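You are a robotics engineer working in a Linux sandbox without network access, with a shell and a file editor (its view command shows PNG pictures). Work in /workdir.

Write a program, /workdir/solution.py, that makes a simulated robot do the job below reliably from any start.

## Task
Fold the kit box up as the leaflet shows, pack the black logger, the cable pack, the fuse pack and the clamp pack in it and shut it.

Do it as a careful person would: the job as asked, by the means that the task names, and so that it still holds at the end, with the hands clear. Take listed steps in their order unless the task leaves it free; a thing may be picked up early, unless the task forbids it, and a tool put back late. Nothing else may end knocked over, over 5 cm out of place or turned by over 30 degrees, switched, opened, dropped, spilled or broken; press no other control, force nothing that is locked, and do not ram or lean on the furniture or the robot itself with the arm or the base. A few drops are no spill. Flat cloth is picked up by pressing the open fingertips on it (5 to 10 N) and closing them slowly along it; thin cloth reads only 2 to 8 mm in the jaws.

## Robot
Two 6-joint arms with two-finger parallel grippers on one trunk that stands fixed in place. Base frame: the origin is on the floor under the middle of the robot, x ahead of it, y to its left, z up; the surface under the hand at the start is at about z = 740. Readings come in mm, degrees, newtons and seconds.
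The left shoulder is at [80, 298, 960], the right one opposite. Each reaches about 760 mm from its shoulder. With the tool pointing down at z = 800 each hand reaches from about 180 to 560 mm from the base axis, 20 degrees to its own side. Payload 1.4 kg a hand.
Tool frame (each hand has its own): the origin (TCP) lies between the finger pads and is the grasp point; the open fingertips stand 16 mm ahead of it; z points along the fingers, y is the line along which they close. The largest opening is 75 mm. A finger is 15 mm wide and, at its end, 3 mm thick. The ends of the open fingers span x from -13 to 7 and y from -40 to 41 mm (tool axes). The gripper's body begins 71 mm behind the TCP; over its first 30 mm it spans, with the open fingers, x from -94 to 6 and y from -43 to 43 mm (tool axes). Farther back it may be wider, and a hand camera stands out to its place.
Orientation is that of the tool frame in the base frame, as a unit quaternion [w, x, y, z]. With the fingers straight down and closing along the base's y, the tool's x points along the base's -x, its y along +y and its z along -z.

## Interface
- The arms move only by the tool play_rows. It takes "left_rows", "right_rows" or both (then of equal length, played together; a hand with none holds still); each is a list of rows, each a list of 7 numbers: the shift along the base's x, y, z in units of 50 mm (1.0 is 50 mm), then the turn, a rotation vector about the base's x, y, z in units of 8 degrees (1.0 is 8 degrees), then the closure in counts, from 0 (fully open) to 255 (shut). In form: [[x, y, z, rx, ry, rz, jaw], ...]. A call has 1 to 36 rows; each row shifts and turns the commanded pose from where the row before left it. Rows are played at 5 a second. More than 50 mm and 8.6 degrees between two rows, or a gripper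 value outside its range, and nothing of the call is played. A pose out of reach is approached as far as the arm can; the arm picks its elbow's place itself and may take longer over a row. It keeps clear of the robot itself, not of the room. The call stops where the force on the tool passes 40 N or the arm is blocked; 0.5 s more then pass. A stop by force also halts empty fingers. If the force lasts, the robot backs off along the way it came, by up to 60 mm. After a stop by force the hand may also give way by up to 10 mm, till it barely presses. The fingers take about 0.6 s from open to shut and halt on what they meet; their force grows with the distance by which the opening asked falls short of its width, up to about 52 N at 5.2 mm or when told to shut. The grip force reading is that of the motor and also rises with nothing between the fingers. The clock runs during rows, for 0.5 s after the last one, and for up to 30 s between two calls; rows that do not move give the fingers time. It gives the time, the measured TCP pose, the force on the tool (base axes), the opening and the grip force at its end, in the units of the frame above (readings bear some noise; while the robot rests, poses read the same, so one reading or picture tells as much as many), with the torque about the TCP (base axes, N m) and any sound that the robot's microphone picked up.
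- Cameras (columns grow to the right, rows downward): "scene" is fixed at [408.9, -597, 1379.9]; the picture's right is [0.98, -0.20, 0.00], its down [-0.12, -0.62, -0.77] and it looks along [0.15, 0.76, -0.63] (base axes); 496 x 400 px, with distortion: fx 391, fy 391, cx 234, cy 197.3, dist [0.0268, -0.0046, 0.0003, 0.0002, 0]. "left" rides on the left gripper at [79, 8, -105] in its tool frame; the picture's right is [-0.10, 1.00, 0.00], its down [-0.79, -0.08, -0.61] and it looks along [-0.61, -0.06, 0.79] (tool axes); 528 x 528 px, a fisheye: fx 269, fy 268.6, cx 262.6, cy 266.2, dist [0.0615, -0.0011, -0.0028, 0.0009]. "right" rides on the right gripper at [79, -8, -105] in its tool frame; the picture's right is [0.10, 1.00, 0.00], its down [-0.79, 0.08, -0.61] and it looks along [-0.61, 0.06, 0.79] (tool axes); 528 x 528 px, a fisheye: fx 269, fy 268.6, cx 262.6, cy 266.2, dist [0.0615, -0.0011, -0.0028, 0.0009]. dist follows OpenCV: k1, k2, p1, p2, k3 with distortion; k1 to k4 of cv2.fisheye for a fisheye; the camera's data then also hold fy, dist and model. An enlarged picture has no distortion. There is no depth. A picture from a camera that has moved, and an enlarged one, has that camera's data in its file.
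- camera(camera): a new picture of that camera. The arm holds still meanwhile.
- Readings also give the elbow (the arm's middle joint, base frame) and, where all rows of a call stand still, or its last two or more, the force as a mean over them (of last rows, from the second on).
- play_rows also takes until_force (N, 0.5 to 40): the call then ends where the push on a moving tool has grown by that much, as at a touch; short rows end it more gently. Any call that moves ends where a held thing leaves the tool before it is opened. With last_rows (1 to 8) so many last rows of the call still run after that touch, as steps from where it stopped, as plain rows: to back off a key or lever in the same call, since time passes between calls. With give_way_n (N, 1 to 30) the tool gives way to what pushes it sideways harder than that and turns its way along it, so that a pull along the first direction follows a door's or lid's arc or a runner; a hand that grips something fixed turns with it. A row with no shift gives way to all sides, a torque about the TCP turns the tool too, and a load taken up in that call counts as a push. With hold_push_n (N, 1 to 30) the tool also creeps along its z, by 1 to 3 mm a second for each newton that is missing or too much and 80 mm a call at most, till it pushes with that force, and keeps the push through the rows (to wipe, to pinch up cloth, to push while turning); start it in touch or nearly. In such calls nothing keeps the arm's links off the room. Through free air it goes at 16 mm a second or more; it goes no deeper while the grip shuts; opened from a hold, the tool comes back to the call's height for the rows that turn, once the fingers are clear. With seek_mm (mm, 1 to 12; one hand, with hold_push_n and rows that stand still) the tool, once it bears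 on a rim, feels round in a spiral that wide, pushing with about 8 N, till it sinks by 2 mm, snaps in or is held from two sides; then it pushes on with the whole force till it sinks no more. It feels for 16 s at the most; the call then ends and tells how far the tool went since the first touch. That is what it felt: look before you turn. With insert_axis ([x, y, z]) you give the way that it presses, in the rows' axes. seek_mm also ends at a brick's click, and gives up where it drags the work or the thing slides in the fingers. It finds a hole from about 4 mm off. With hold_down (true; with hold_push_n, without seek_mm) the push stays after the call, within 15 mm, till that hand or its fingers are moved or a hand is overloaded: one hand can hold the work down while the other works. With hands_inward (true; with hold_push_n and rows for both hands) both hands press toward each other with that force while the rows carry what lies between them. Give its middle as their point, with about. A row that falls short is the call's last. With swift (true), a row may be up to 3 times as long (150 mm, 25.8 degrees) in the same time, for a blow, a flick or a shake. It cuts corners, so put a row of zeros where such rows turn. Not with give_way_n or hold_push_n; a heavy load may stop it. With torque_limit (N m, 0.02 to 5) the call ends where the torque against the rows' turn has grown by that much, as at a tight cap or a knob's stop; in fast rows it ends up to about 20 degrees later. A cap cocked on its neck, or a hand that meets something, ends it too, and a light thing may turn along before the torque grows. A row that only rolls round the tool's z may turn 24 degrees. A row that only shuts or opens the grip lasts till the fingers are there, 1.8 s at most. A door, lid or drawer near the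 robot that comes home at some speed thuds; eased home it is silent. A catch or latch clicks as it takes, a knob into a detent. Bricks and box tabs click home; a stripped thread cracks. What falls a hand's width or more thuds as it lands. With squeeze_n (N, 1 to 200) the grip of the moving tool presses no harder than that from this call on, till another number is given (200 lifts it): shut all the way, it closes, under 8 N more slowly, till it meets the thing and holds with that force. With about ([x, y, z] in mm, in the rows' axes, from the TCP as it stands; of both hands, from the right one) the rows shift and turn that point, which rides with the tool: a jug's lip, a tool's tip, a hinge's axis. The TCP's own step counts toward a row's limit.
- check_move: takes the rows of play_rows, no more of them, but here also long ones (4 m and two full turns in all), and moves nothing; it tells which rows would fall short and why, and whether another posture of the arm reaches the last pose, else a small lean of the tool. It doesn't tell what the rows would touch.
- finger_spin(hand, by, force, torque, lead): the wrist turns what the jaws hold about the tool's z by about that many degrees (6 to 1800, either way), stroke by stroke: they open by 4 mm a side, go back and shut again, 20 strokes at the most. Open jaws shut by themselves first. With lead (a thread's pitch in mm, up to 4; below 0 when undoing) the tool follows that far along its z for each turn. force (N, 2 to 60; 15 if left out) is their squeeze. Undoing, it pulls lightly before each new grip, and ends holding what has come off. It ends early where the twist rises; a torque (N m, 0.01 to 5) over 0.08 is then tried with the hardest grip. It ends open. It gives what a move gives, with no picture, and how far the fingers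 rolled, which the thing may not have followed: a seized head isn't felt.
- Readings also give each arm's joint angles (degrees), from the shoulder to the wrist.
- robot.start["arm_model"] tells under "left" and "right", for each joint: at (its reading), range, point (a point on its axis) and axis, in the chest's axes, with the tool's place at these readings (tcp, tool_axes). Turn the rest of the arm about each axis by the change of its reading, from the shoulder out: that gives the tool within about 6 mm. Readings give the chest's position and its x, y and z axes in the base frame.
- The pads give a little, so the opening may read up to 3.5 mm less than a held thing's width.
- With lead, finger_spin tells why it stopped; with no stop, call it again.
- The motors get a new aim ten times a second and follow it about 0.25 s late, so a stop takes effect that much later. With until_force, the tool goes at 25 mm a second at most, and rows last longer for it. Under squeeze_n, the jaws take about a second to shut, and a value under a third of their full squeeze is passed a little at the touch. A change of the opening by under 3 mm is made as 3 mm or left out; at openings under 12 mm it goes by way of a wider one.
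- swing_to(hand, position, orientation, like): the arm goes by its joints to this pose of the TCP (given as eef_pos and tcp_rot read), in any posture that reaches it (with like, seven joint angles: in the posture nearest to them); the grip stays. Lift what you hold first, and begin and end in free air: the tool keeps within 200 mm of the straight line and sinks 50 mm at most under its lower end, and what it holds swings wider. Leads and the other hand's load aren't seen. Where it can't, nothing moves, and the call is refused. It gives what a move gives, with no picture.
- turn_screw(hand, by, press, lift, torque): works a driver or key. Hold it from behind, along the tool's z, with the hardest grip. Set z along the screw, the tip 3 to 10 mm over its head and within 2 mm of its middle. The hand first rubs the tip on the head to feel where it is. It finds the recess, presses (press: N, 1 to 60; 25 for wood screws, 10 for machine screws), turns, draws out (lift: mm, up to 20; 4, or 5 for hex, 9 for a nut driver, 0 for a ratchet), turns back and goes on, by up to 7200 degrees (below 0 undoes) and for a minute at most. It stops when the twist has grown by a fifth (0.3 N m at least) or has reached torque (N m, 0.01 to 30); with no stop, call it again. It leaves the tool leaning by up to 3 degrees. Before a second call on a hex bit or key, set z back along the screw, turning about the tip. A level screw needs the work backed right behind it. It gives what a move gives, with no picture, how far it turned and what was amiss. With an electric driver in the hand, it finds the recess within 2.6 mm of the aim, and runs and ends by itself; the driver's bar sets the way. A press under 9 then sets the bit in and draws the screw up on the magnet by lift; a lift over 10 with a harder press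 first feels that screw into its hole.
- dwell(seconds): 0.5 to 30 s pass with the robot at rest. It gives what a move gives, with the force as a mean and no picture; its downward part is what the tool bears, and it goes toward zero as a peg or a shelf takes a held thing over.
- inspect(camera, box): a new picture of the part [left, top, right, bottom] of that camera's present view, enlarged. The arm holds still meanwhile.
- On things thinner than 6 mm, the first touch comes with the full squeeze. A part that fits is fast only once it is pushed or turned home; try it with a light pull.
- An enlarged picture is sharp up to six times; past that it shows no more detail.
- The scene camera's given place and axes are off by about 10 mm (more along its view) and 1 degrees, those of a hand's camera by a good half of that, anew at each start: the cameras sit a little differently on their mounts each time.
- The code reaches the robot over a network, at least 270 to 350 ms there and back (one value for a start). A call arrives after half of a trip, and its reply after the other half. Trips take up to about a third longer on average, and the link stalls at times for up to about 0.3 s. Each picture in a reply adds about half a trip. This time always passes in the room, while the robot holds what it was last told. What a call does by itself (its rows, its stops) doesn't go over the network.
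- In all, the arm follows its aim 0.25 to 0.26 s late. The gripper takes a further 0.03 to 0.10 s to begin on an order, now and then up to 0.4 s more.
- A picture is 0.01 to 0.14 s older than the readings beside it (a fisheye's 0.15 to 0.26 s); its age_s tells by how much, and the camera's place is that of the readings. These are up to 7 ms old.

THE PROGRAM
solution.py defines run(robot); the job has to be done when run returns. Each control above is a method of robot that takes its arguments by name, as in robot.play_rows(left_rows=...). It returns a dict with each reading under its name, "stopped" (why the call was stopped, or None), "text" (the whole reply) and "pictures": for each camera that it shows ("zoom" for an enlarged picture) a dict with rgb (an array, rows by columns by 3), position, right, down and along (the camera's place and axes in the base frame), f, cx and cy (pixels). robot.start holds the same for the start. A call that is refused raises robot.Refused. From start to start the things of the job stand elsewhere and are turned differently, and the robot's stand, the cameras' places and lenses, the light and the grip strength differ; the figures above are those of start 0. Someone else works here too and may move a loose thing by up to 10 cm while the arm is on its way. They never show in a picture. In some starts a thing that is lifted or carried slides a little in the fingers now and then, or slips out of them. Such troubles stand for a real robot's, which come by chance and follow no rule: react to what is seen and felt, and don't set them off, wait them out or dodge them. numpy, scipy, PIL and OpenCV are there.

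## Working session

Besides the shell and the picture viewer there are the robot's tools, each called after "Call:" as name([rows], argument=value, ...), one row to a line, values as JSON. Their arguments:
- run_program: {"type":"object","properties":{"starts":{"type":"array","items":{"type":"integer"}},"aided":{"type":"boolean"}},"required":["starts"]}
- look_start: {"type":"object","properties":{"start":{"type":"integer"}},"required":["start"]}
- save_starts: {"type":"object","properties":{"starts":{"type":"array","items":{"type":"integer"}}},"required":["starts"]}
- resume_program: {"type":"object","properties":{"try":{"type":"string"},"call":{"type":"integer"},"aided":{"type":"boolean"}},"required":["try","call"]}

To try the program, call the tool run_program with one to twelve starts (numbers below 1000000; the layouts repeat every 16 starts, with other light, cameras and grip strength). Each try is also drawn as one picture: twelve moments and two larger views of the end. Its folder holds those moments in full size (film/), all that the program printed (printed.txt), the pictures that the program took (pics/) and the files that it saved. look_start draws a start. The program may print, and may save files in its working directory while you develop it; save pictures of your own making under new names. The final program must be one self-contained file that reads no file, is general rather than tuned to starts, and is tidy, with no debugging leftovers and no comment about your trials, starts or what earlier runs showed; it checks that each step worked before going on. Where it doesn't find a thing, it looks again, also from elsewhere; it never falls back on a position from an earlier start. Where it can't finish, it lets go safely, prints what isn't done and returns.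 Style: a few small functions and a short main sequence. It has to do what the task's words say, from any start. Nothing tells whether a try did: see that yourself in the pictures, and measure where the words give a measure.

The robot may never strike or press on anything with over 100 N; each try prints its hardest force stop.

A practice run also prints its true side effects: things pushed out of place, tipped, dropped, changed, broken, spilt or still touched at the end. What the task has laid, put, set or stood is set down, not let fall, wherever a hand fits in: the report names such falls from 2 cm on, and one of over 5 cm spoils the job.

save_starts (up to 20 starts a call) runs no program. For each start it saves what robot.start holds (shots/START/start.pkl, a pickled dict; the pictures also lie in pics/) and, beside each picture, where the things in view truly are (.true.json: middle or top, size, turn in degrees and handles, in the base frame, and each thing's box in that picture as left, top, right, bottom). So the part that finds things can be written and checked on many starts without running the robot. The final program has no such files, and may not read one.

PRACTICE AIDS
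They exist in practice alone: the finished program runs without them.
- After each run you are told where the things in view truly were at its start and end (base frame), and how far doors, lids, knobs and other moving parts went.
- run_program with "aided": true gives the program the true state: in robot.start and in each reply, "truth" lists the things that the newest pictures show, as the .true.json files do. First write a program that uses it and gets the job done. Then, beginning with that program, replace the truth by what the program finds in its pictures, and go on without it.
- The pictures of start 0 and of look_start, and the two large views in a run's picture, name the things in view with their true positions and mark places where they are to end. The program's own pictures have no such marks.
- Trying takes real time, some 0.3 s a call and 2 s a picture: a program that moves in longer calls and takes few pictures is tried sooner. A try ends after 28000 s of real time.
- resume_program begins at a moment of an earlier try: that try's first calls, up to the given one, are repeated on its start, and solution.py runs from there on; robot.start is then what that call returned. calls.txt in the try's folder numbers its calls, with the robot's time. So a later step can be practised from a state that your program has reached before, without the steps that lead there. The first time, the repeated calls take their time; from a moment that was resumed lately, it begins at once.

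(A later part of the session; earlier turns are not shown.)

```bash
cd /workdir; ls; wc -l *.py; cat core.py
```

```text
a1.py
a10.py
a11.py
a12.py
a13.py
a14.py
a15.py
a16.py
a17.py
a2.py
a3.py
a4.py
a5.py
a6.py
a7.py
a8.py
a9.py
act.py
act_v1.py
box.py
cal.pkl
cal.py
core.py
core_old.py
dbg.py
e1.py
e10.py
e11.py
e12.py
e13.py
e14.py
e15.py
e16.py
e17.py
e18.py
e19.py
e2.py
e20.py
e21.py
e22.py
e23.py
e24.py
e25.py
e26.py
e27.py
e28.py
e3.py
e4.py
e5.py
e6.py
e7.py
e8.py
e9.py
fold.py
fold_v1.py
kin.py
lay.py
lib0.py
mk.py
mont.py
off.py
pics
pinch_old.py
runs
shots
solution.py
start0
v
vis0.py
    31 a1.py
    20 a10.py
    25 a11.py
    10 a12.py
    29 a13.py
    22 a14.py
    17 a15.py
    12 a16.py
    12 a17.py
    19 a2.py
    19 a3.py
    34 a4.py
    15 a5.py
    25 a6.py
    19 a7.py
     6 a8.py
     8 a9.py
    87 act.py
   145 act_v1.py
   211 box.py
    87 cal.py
   350 core.py
   465 core_old.py
    88 dbg.py
    14 e1.py
     4 e10.py
    15 e11.py
     9 e12.py
     8 e13.py
    10 e14.py
    15 e15.py
    21 e16.py
    13 e17.py
    24 e18.py
    11 e19.py
    23 e2.py
    41 e20.py
     9 e21.py
    22 e22.py
    15 e23.py
    18 e24.py
    29 e25.py
     9 e26.py
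     8 e27.py
    15 e28.py
    22 e3.py
    16 e4.py
    21 e5.py
    21 e6.py
    21 e7.py
    22 e8.py
    26 e9.py
   199 fold.py
   174 fold_v1.py
    47 kin.py
    24 lay.py
    94 lib0.py
    10 mk.py
    12 mont.py
     8 off.py
    54 pinch_old.py
  1040 solution.py
    52 vis0.py
  3952 total
import cv2
import numpy as np
from scipy.ndimage import map_coordinates

TABLE = 740.0
HANDS = ("left", "right")
X, Y, Z = np.eye(3)
DOWN = np.diag([-1.0, 1.0, -1.0])
TIP = 16.0
OPEN = 75.0


class Trouble(Exception):
    """A step could not be done."""


# ---------------------------------------------------------------- geometry

def vec(*v):
    return np.array(v, float)


def unit(v):
    return np.asarray(v, float) / np.linalg.norm(v)


def sin(a):
    return np.sin(np.radians(a))


def cos(a):
    return np.cos(np.radians(a))


def rot(v):
    """Rotation matrix of a rotation vector in degrees."""
    return cv2.Rodrigues(np.radians(np.asarray(v, float)))[0]


def rotvec(R):
    return np.degrees(cv2.Rodrigues(np.ascontiguousarray(R))[0].ravel())


def frame(p=(0, 0, 0), R=np.eye(3)):
    T = np.eye(4)
    T[:3, :3], T[:3, 3] = R, p
    return T


def inverse(T):
    return frame(-T[:3, :3].T @ T[:3, 3], T[:3, :3].T)


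def apply(T, P):
    return np.asarray(P, float) @ T[:3, :3].T + T[:3, 3]


def turn_about(point, v):
    R = rot(v)
    return frame(point - R @ point, R)


def nudge(x):
    return frame(x[:3], rot(x[3:6]))


def gap(A, B):
    """Shift and turn that take frame A to frame B."""
    return np.r_[B[:3, 3] - A[:3, 3], rotvec(B[:3, :3] @ A[:3, :3].T)]


def blend(A, B, t):
    d = gap(A, B) * t
    return frame(A[:3, 3] + d[:3], rot(d[3:]) @ A[:3, :3])


def tool(point, along, camera_side, at=(0, 0, 0)):
    """Fingertip frame that points `along` and has its own point `at` on `point`."""
    z = unit(along)
    x = unit(camera_side - z * (z @ camera_side))
    R = np.c_[x, np.cross(z, x), z]
    return frame(point - R @ np.asarray(at, float), R)


def minimise(misses, x):
    """Least squares that gives little weight to misses of more than a few units."""
    for scale in (100, 10, 3):
        r = misses(x)
        J = np.stack([misses(x + 0.02 * e) - r for e in np.eye(len(x))], 1) / 0.02
        step = np.zeros(len(x))
        for _ in range(5):
            w = 1 / (1 + ((r + J @ step) / scale) ** 2)
            step = -np.linalg.solve(J.T @ (J * w[:, None]), J.T @ (w * r))
        x = x + step
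    return x


# ---------------------------------------------------------------- arms

class Arm:
    """Kinematics of one arm. All its frames have their origin between the fingertips."""

    SLIP = vec(0.42, 1.6, 1.0, 1.15, 1.15, 0.85)
    STIFF = np.radians(vec(88, 88, 88, 16, 16, 16))
    PLAY = 0.11

    def __init__(self, name, start):
        model, chest = start["arm_model"][name], vec(*start["chest position"])
        used = [0, 1, 3, 4, 5, 6]
        self.name = name
        self.home = np.array(model["at"])[used]
        self.limits = np.array(model["range"])[used] + [2.5, -2.5]
        self.points = np.array(model["point"])[used] + chest
        self.axes = np.array([unit(model["axis"][j]) for j in used])
        axes = np.array(model["tool_axes"])
        self.rest = tool(chest + model["tcp"], axes[2], axes[0], (0, 0, -TIP))
        self.offsets = np.zeros(6)
        self.slip = self.SLIP.copy()
        self.bias = np.zeros(6)
        self.push = np.zeros(3)
        self.read(start)
        self.aim = self.q.copy()
        self.jaw = self.width
        self.mount = inverse(self.forward(self.q)) @ camera_frame(start["pictures"][name])

    def read(self, reply):
        self.q = np.array(reply[self.name + "_joint angles"])[[0, 1, 3, 4, 5, 6]]
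        self.width = reply[self.name + "_gripper_width"]
        self.force = vec(*reply[self.name + "_contact_force"])

    def chain(self, q):
        T, points, axes = np.eye(4), [], []
        for point, axis, angle in zip(self.points, self.axes, q - self.home):
            points.append(apply(T, point))
            axes.append(T[:3, :3] @ axis)
            T = T @ turn_about(point, axis * angle)
        return T @ self.rest, np.array(points), np.array(axes)

    def forward(self, q):
        return self.chain(q)[0]

    def jacobian(self, q):
        T, points, axes = self.chain(q)
        return T, np.vstack([np.radians(np.cross(axes, T[:3, 3] - points)).T, axes.T])

    def link_angles(self):
        """Joint angles of the links: the readings less the play in the gears."""
        return self.q - self.PLAY * np.clip((self.aim - self.q) / self.SLIP, -1, 1)

    def pose(self):
        return self.forward(self.link_angles() + self.offsets)

    def solve(self, T, q):
        """Joint readings near q that put the fingertips at T, and the miss in mm."""
        weight = vec(1, 1, 1, 2, 2, 2)
        for _ in range(40):
            now, J = self.jacobian(q + self.offsets)
            miss, J = gap(now, T) * weight, J * weight[:, None]
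            stuck = np.zeros(6, bool)
            for _ in range(2):
                K = J * ~stuck
                step = np.linalg.solve(K.T @ K + 0.02 * np.eye(6), K.T @ miss)
                stuck = ((q <= self.limits[:, 0]) & (step < 0)) | ((q >= self.limits[:, 1]) & (step > 0))
                if not stuck.any():
                    break
            q = np.clip(q + step * min(1, 15 / max(abs(step).max(), 1e-9)), *self.limits.T)
            if abs(step).max() < 0.02:
                break
        return q, np.linalg.norm(gap(self.forward(q + self.offsets), T) * weight)

    def posture(self, T):
        """Joint readings for T, found from the usual elbow-up posture."""
        d = T[:3, 3] - self.points[0]
        swing = np.degrees(np.arctan2(d[1], d[0])) * self.axes[0, 2]
        return self.solve(T, vec(swing, 35, 85, 55, 90, 0))

    def path(self, stops, step, turn):
        """Joint readings, jaw opening and push for each row along the stops.

        A hand that is pressing goes on from where it was sent, since its links are bent."""
        if not self.push.any():
            self.plan = self.q
            self.way = np.clip((self.aim - self.q - self.bias) / self.friction(self.q), -1, 1)
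        q, T, jaw, push = self.plan, self.forward(self.plan + self.offsets), self.jaw, self.push
        rows = []
        for stop in stops:
            d = gap(T, stop.pose)
            n = max(1, int(np.ceil(max(np.linalg.norm(d[:3]) / step, np.linalg.norm(d[3:]) / turn))))
            q0, q1 = q, self.posture(stop.pose)[0] if stop.free else None
            jaw0, jaw = jaw, jaw if stop.jaw is None else stop.jaw
            if stop.free:
                n = max(n, int(abs(q1 - q0).max() / 7) + 1)
            for t in np.arange(1, n + 1) / n:
                q = q0 + t * (q1 - q0) if stop.free else self.solve(blend(T, stop.pose, t), q)[0]
                rows.append((q, jaw0 + t * (jaw - jaw0), push + t * (stop.push - push)))
            T, push = stop.pose, stop.push
        self.push = push
        return rows

    def friction(self, q):
        """How far each joint's command has to lead it. The shoulder's friction grows with the reach."""
        points = self.chain(q)[1]
        return self.slip * vec(1, np.linalg.norm((points[4] - points[1])[:2]) / 350, 1, 1, 1, 1)

    def aims(self, path):
        """Joint commands that lead the wanted angles by the joints' friction and load."""
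        out = []
        for q, jaw, push in path:
            moving = abs(q - self.plan) > 0.1
            self.way = np.where(moving, np.sign(q - self.plan), self.way * 0.7)
            self.plan = np.where(moving, q, self.plan)
            torque = np.degrees(self.jacobian(q)[1][:3].T @ push) / 1000
            lead = np.where(moving | (abs(torque) < 0.02), self.way, np.tanh(torque / self.STIFF))
            out.append((q + self.bias + lead * self.friction(q) + torque / self.STIFF, jaw))
        return out

    def correction(self, pose, stuck):
        """Joint commands that creep a small step to a pose. They rather fall short than overshoot."""
        miss = self.solve(pose, self.q)[0] - self.link_angles()
        lead = np.maximum((self.aim - self.q - self.bias) * np.sign(miss) + 0.25 * stuck, 0.9 * self.friction(self.q))
        return [(np.where(abs(miss) > 0.12, self.q + self.bias + miss * t + np.sign(miss) * lead, self.aim), self.jaw)
                for t in (0, 0.5, 0.9, 0.9)]

    def learn(self, way):
        """Adapt the friction figures and the assumed command to joints that have just crept this way."""
        lag = (self.aim - self.q - self.bias - way * self.friction(self.q)) * abs(way)
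        miss = np.clip(lag, -0.8, 0.8)
        self.bias = self.bias + 0.15 * miss
        self.slip = np.maximum(self.slip + 0.15 * miss * way, 0.3 * self.SLIP)
        if abs(lag - miss).max() > 0.5: print('LAG', self.name, lag, self.q, end=' ')

    def rows(self, aims):
        """Rows for play_rows, split where one would be too long."""
        tcp, out = frame((0, 0, -TIP)), []
        for q, jaw in aims:
            d = gap(self.forward(self.aim) @ tcp, self.forward(q) @ tcp)
            n = int(max(np.linalg.norm(d[:3]) / 49, np.linalg.norm(d[3:]) / 8.4)) + 1
            counts = float(np.clip(255 * (1 - jaw / OPEN), 0, 255))
            out.append([[*map(float, d / n / [50, 50, 50, 8, 8, 8]), counts]] * n)
            self.aim, self.jaw = q, jaw
        return out


class Stop:
    """A place on a hand's way: its frame, jaw opening and the force that it exerts there."""

    def __init__(self, pose, jaw=None, push=(0, 0, 0), free=False):
        self.pose, self.jaw, self.push, self.free = pose, jaw, np.asarray(push, float), free


class Body:
    """Both arms and the calls that move them."""

    def __init__(self, robot):
        self.robot = robot
        self.arms = {h: Arm(h, robot.start) for h in HANDS}
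        self.reply = robot.start

    def play(self, aims, **options):
        count = max(len(a) for a in aims.values())
        groups = {h: self.arms[h].rows(a + a[-1:] * (count - len(a))) for h, a in aims.items()}
        rows = {h: [] for h in aims}
        for i in range(count):
            n = max(len(g[i]) for g in groups.values())
            for h, g in groups.items():
                rows[h] += [[v * len(g[i]) / n for v in g[i][0][:6]] + g[i][0][6:]] * n
        total = len(next(iter(rows.values())))
        for i in range(0, total, 36):
            self.reply = self.robot.play_rows(**{h + "_rows": r[i:i + 36] for h, r in rows.items()}, **options)
            for arm in self.arms.values():
                arm.read(self.reply)
            if self.reply["stopped"]:
                for arm in self.arms.values():
                    arm.aim, arm.push = arm.q.copy(), np.zeros(3)
                return False
        return True

    def move(self, ways, step=30, turn=6, rest=1, **options):
        """Take each named hand along its stops. False where the robot stopped early."""
        aims = {h: self.arms[h].aims(self.arms[h].path(stops, step, turn)) for h, stops in ways.items()}
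        return self.play({h: a + a[-1:] * rest for h, a in aims.items()}, **options)

    def settle(self, hand, pose, within=1.5, tries=4):
        """Correct a hand in free air until it is at the pose."""
        arm, stuck = self.arms[hand], np.zeros(6)
        for _ in range(tries):
            if np.linalg.norm(gap(arm.pose(), pose)[:3]) < within:
                break
            before = arm.q
            if not self.play({hand: arm.correction(pose, stuck)}):
                break
            stuck = abs(arm.q - before) < 0.15
            arm.learn(np.sign(arm.q - before) * ~stuck)

    def resync(self, hand):
        """Make the robot's command equal to the pose that it reads, so that it is known again after a stop."""
        arm, reply = self.arms[hand], self.reply
        aim = arm.q
        self.reply = self.robot.swing_to(hand=hand, position=reply[hand + "_eef_pos"],
                                         orientation=reply[hand + "_tcp_rot"], like=reply[hand + "_joint angles"])
        arm.read(self.reply)
        arm.aim = aim

    def picture(self, hand):
        arm = self.arms[hand]
        shot = dict(self.robot.camera(camera=hand)["pictures"][hand])
        shot.update(hand=hand, q=arm.link_angles(), width=arm.width)
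        return shot

    def eye(self, shot):
        """Where the hand camera stood for this picture."""
        arm = self.arms[shot["hand"]]
        return arm.forward(shot["q"] + arm.offsets) @ arm.mount


# ---------------------------------------------------------------- pictures

def camera_frame(shot):
    return tool(vec(*shot["position"]), vec(*shot["along"]), vec(*shot["right"]))


def project(shot, P):
    """Pixels of points that are given in the camera's own frame."""
    r = np.hypot(P[..., 0], P[..., 1]) + 1e-9
    t = np.arctan2(r, P[..., 2])
    s = t * np.polyval(np.r_[np.array(shot["dist"])[::-1], 1], t * t) / r
    return np.stack([shot["cx"] + shot["f"] * P[..., 0] * s, shot["cy"] + shot["fy"] * P[..., 1] * s], -1)


def sample(image, xy):
    return map_coordinates(image, [xy[..., 1], xy[..., 0]], order=1)


def balanced(shot):
    """The picture scaled so that the table reads white."""
    rgb = shot["rgb"].astype("f4")
    level = rgb.sum(2)
    bright = rgb[level >= np.percentile(level, 80)]
    tint = (bright[:, 0] - bright[:, 2]) / bright.sum(1)
    return rgb / np.median(bright[tint <= np.percentile(tint, 30)], 0)


def top_view(shot, eye, xs, ys, height=0):
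    """The picture laid out on a level plane (rows along x, columns along y), and where it is valid."""
    P = np.stack([*np.meshgrid(xs, ys, indexing="ij"), np.full((len(xs), len(ys)), TABLE + height)], -1)
    xy = project(shot, apply(inverse(eye), P)).astype("f4")
    inside = (np.hypot(*np.moveaxis(xy - [shot["cx"], shot["cy"]], -1, 0)) < 290) & (xy.min(2) > 1) & (xy.max(2) < 526)
    return cv2.remap(balanced(shot), xy[..., 0], xy[..., 1], cv2.INTER_LINEAR), inside
```

```bash
cd /workdir; cat box.py act.py
```

```text
# ---------------------------------------------------------------- the box

CARD = 3.0
NEAR, FAR = -1, 1


def both_halves(half):
    return half + [(-x, y) for x, y in half[::-1]]


def panel_table():
    """For each panel: its parent, the way out from its crease, the crease's distance, its outline."""
    panels = {
        "base": (None, Y, 0, both_halves([(91.4, 86.5), (91.4, -86.5)])),
        "front": ("base", Y, 86.5, both_halves([(93.1, 135.6), (93.1, 86.5)])),
        "top": ("front", Y, 135.6, both_halves([(89.2, 142.5), (93.1, 135.6)])),
        "inner": ("top", Y, 142.5, both_halves([(32, 189.9), (35, 193.2), (65, 193.2), (68, 189.9), (86.1, 189.9),
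                                                (89, 142.5)])),
        "back": ("base", -Y, 86.5, both_halves([(92, -86.5), (92, -135.5)])),
        "lid": ("back", -Y, 135.5, both_halves([(88, -135.5), (88, -298.6)])),
        "flap": ("lid", -Y, 298.6, both_halves([(83.2, -298.6), (70.7, -341.2)]))}
    for s in (NEAR, FAR):
        for name, parent, out, crease, outline in (
                ("side", "base", X * s, 91.4, [(91.4, 84.3), (140.8, 84.3), (140.8, -84.3), (91.4, -84.3)]),
                ("front ear", ("side", s), Y, 83.2, [(95, 143.9), (128.8, 143.9), (139, 123.7), (139, 83.2), (95, 83.2)]),
                ("back ear", ("side", s), -Y, 83.2,
                 [(95.3, -83.2), (139.1, -83.2), (139.1, -120.6), (129.3, -140), (95.3, -140)]),
                ("wing", "lid", X * s, 87, [(87, -142.3), (96, -144), (104, -149.7), (114.4, -162), (128.6, -186.9),
                                            (128.6, -277.5), (87, -293.8)])):
            panels[name, s] = (parent, out, crease, [(x * s, y) for x, y in outline][::s])
    return panels


PANELS = panel_table()


def rim(outline):
    """Points round an outline on both faces of the card, and a millimetre along the rim from each."""
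    corners, points = np.array(outline, float), []
    for a, b in zip(corners, np.roll(corners, -1, 0)):
        n = int(np.linalg.norm(b - a) / 7) + 1
        points += [(p, p + unit(b - a)) for p in a + np.outer((np.arange(n) + 0.5) / n, b - a)]
    points = np.array(points)
    return np.stack([np.dstack([points, np.full(points.shape[:2], z)]) for z in (0, CARD)], 1)


RIMS = {name: rim(panel[3]) for name, panel in PANELS.items()}
CUTS = np.cumsum([len(r) for r in RIMS.values()])[:-1]


class Box:
    """Where the box stands and how far each crease is bent.

    Its own x runs away from the robot and its y toward the front wall. Points are named by
    where they lie on the flat blank."""

    def __init__(self, pose, angles=None):
        self.pose = pose
        self.angles = dict(angles or dict.fromkeys(PANELS, 0.0))

    def bent(self, angles):
        return Box(self.pose, {**self.angles, **angles})

    def frames(self):
        frames = {None: self.pose}
        for name, (parent, out, crease, _) in PANELS.items():
            axis = vec(out[1], -out[0], 0)
            frames[name] = frames[parent] @ turn_about(out * crease + Z * CARD / 2, axis * self.angles[name])
        return frames

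    def at(self, x, y, z, panel="base"):
        return apply(self.frames()[panel], (x, y, z))

    def way(self, x, y, z, panel="base"):
        return self.frames()[panel][:3, :3] @ vec(x, y, z)

    def rims(self):
        frames = self.frames()
        return np.concatenate([apply(frames[name], RIMS[name]) for name in PANELS])

    def changed(self, x, creases):
        return Box(self.pose @ nudge(x), {**self.angles, **{c: self.angles[c] + d for c, d in zip(creases, x[6:])}})


def silhouette(pixels, shape, scale=1.0):
    mask = np.zeros(shape, "u1")
    for part in np.split(np.round(pixels[:, :, 0] * scale * 8).astype("i4"), CUTS):
        for face in (0, 1):
            cv2.fillPoly(mask, [np.ascontiguousarray(part[:, face])], 1, shift=3)
    return mask


def in_lens(shot, xy):
    return (np.hypot(xy[..., 0] - shot["cx"], xy[..., 1] - shot["cy"]) < 288) & (xy.min(-1) > 1) & (xy.max(-1) < 526)


def card_votes(rgb):
    """1 for bare card, -1 for what is plainly something else, 0 where it is too dark to tell."""
    red, green, blue = np.moveaxis(rgb, -1, 0)
    brown = ((red - blue) > 0.11 * rgb.sum(-1)) & (red > green) & (blue > 0.3 * red)
    return np.where(brown, 1.0, -1.0).astype("f4") * (rgb.max(-1) > 0.33)


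def overlap(shot, eye, box):
    """How well the model covers the card in a picture."""
    if "votes" not in shot:
        shot["votes"] = cv2.resize(card_votes(balanced(shot)), None, fx=0.5, fy=0.5, interpolation=cv2.INTER_AREA)
    pixels = project(shot, apply(inverse(eye), box.rims())) - 0.5
    return float((silhouette(pixels, shot["votes"].shape, 0.5) * shot["votes"]).sum())


def edge_misses(shot, pixels, reach):
    """For the model's silhouette: which rim points make it, their normals, and how far off the real edge lies."""
    rgb = balanced(shot)
    brown, light = cv2.GaussianBlur(rgb[..., 0] - rgb[..., 2], (0, 0), 0.7), rgb.mean(2)
    mask, along = silhouette(pixels, light.shape).astype("f4"), pixels[:, 0, 1] - pixels[:, 0, 0]
    out = along[:, ::-1] * [1, -1] / (np.linalg.norm(along, axis=1)[:, None] + 1e-9)
    middle = pixels[:, :, 0].mean(1)
    out *= np.sign(sample(mask, middle - 7 * out) - sample(mask, middle + 7 * out) + 1e-3)[:, None]
    i, face = np.arange(len(out)), (((pixels[:, 1, 0] - pixels[:, 0, 0]) * out).sum(1) > 0).astype(int)
    xy = pixels[i, face, 0]
    edge = in_lens(shot, xy) & (sample(mask, xy + 2 * out) + sample(mask, xy + 6 * out) < 0.5)
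    edge &= (sample(mask, xy - 4 * out) > 0.5) & (np.linalg.norm(along, axis=1) > 0.15)
    s = np.arange(-reach - 4, reach + 4.1, 0.5)
    line = xy[:, None] + s[:, None] * out[:, None]
    profile = sample(brown, line)
    drop = (profile[:, 6:-10] - profile[:, 10:-6]) * (sample(light, line)[:, 16:] > 0.4)
    k = drop[:, 1:-1].argmax(1) + 1
    a, b, c = drop[i, k - 1], drop[i, k], drop[i, k + 1]
    miss = s[8:-8][k] + 0.25 * np.clip((a - c) / (a - 2 * b + c - 1e-9), -1, 1)
    use = edge & (b > 0.06)
    return (i[use], face[use], 0), out[use], miss[use], int(edge.sum())


def fit_edges(views, box, creases, doubt, reaches):
    """Fit the box's place and these creases to its edges. `doubt` is how far each may be off.

    Gives the box, the number of rim points that met an edge and of those in view, and the covariance."""
    total, prior = np.zeros(len(doubt)), np.diag(1 / np.asarray(doubt, float) ** 2)
    for reach in np.repeat(reaches, 2):
        rims = [box.changed(x, creases).rims() for x in np.vstack([0 * total, 0.02 * np.eye(len(total))])]
        J, misses, in_view = [], [], 0
        for shot, eye in views:
            pixels = project(shot, apply(inverse(eye), np.array(rims)))
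            index, out, miss, count = edge_misses(shot, pixels[0], reach)
            J.append(np.stack([((p[index] - pixels[0][index]) * out).sum(1) / 0.02 for p in pixels[1:]], 1))
            misses.append(miss)
            in_view += count
        J, misses, x = np.vstack(J), np.concatenate(misses), 0 * total
        for _ in range(6):
            w = 1 / (1 + ((misses - J @ x) * 4 / reach) ** 2) ** 2
            x = np.linalg.solve(J.T @ (J * w[:, None]) + prior, J.T @ (w * misses) - prior @ total)
        box, total = box.changed(x, creases), total + x
    good = abs(misses - J @ x) < 1.2
    return box, int(good.sum()), in_view, np.linalg.inv(J[good].T @ J[good] / 0.4 ** 2 + prior)


def search(views, box, ranges, shift):
    """Bring the model near to what the pictures show by trying out places and angles."""
    def score(b):
        return sum(overlap(shot, eye, b) for shot, eye in views)

    expected = box.angles
    for size in (shift, shift / 2, 6, 3):
        for name, (low, high) in ranges.items():
            box = max((box.bent({name: a}) for a in np.linspace(low, high, int((high - low) / 4) + 2)),
                      key=lambda b: score(b) - 0.5 * abs(b.angles[name] - expected[name]))
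        for axis in np.eye(6)[[0, 1, 5, 0, 1]] * [1, 1, 1, 1, 1, 0.35]:
            box = max((box.changed(axis * d, ()) for d in np.linspace(-size, size, 9)), key=score)
    return box


def levelled(T):
    return frame((T[0, 3], T[1, 3], TABLE), rot(Z * yaw_of(T)))


def yaw_of(T):
    return np.degrees(np.arctan2(T[1, 0], T[0, 0]))


def track(body, box, shots, ranges=None):
    """Update the box from pictures. `ranges` bounds the creases that may have moved much."""
    views, ranges = [(shot, body.eye(shot)) for shot in shots], ranges or {}
    creases = [c for c in PANELS if c in ranges or abs(box.angles[c]) > 2]
    doubt = [50, 50, 0.3, 0.1, 0.1, 20] + [10 if c in ranges else 3 for c in creases]
    for shift in (16, 120):
        found, good, in_view, _ = fit_edges(views, search(views, box, ranges, shift), creases, doubt, (10, 6, 4))
        if good > max(25, 0.45 * in_view):
            box.pose, box.angles, box.fit = levelled(found.pose), found.angles, (good, in_view)
            return True
    box.fit = (good, in_view)
    return False


def find_blank(body, shots):
    """Rough place of the flat blank, from its brown shape on the table."""
    cell = 5
    xs, ys = np.arange(0, 900, cell), np.arange(-600, 700, cell)
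    votes = np.zeros((len(xs), len(ys)), "f4")
    for shot in shots:
        rgb, inside = top_view(shot, body.eye(shot), xs, ys)
        votes += card_votes(rgb) * inside
    best = (-np.inf,)
    for yaw in range(-180, 180, 3):
        shape = silhouette(Box(frame(R=rot(Z * yaw))).rims()[..., 1::-1] / cell + 75, (151, 151))
        score = cv2.filter2D(votes, -1, shape.astype("f4"), borderType=cv2.BORDER_CONSTANT)
        i, j = np.unravel_index(score.argmax(), score.shape)
        best = max(best, (score[i, j], xs[i], ys[j], yaw))
    return Box(frame((best[1], best[2], TABLE), rot(Z * best[3])))




# ---------------------------------------------------------------- handling

CLEAR = 110.0


def raised(T, height):
    return frame(Z * height) @ T


def at_height(T, height):
    return raised(T, max(0, TABLE + height - T[2, 3]))


def placed(box, point, along, camera_side, at=(0, 0, 0)):
    """Fingertip frame given in the box's axes."""
    return box.pose @ tool(vec(*point), vec(*along), vec(*camera_side), at)


def way_to(body, hand, pose, jaw=None, height=CLEAR):
    """Stops that lead up, across and down to a pose."""
    now = body.arms[hand].pose()
    return [Stop(at_height(now, height)), Stop(at_height(pose, height), jaw, free=True), Stop(pose)]


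def go(body, hand, pose, jaw=None, height=CLEAR):
    slowly = [Stop(raised(pose, h)) for h in (6, 2.5, 0)]
    body.move({hand: way_to(body, hand, raised(pose, 14), jaw, height) + slowly}, step=40, turn=8)
    body.settle(hand, pose)
    e=gap(pose,body.arms[hand].pose())[:3]
    if np.linalg.norm(e)>2: print('OFF',hand,e,end=' ')


def park(body, *hands):
    body.move({h: way_to(body, h, parked(h), OPEN) for h in hands}, step=45, turn=8)


def look(body, box, hand, ranges=None, over=(10, 0)):
    """Take the hand over the box and update the box from its picture."""
    body.move({hand: way_to(body, hand, placed(box, (*over, 140), -Z, -X), OPEN)}, step=45, turn=8, rest=2)
    return track(body, box, [body.picture(hand)], ranges)


def press(body, hand, pose, force, jaw):
    """Set the fingertips down at a pose and leave them pressing there."""
    go(body, hand, raised(pose, 8), jaw)
    body.move({hand: [Stop(pose), Stop(pose, push=-Z * force)]}, step=4, rest=2)


def lift_off(body, *hands):
    poses = {h: body.arms[h].pose() for h in hands}
    body.move({h: [Stop(T), Stop(raised(T, 60))] for h, T in poses.items()})


def reaching(body, hand, point, lean):
    """Fingertip frame on a point, with the hand leaning toward its shoulder."""
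    out = unit((point - body.arms[hand].points[0]) * [1, 1, 0])
    return tool(point, out * sin(lean) - Z * cos(lean), -out)


def drag(body, box, goal):
    """Slide the flat blank to a new place under the fingertips of both hands."""
    spots = {"left": (-40, 112, CARD + 1), "right": (-40, -215, CARD + 1)}

    def pose(hand, t):
        return reaching(body, hand, apply(blend(box.pose, goal, t), spots[hand]), 15)

    body.move({h: way_to(body, h, raised(pose(h, 0), 8), 0) for h in HANDS}, step=40, turn=8)
    body.move({h: [Stop(pose(h, 0)), Stop(pose(h, 0), push=-Z * 9)] for h in HANDS}, step=4)
    ways = {h: pose(h, 1)[:3, 3] - pose(h, 0)[:3, 3] for h in HANDS}
    count = int(max(np.linalg.norm(w) for w in ways.values()) / 7) + 2
    body.move({h: [Stop(pose(h, t), push=-Z * 9 + 5 * w / (np.linalg.norm(w) + 2)) for t in np.linspace(0, 1.05, count)]
               for h, w in ways.items()}, rest=2)
    lift_off(body, *HANDS)
    box.pose = goal


def hold(body, box, hand, x, y, force=20, lean=38):
    """Keep the blank still with a hand that leans away to its own side."""
    s = side_of(hand)
    pose = placed(box, (x, y, CARD + 1), (0.1, -sin(lean) * s, -cos(lean)), Y * s, (6, 0, 0))
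    go(body, hand, raised(pose, 8), 30)
    body.move({hand: [Stop(pose)] + [Stop(pose, push=-Z * force * k) for k in (0.2, 0.5, 0.8, 1)]}, step=4)
    return Stop(pose, push=-Z * force)
```

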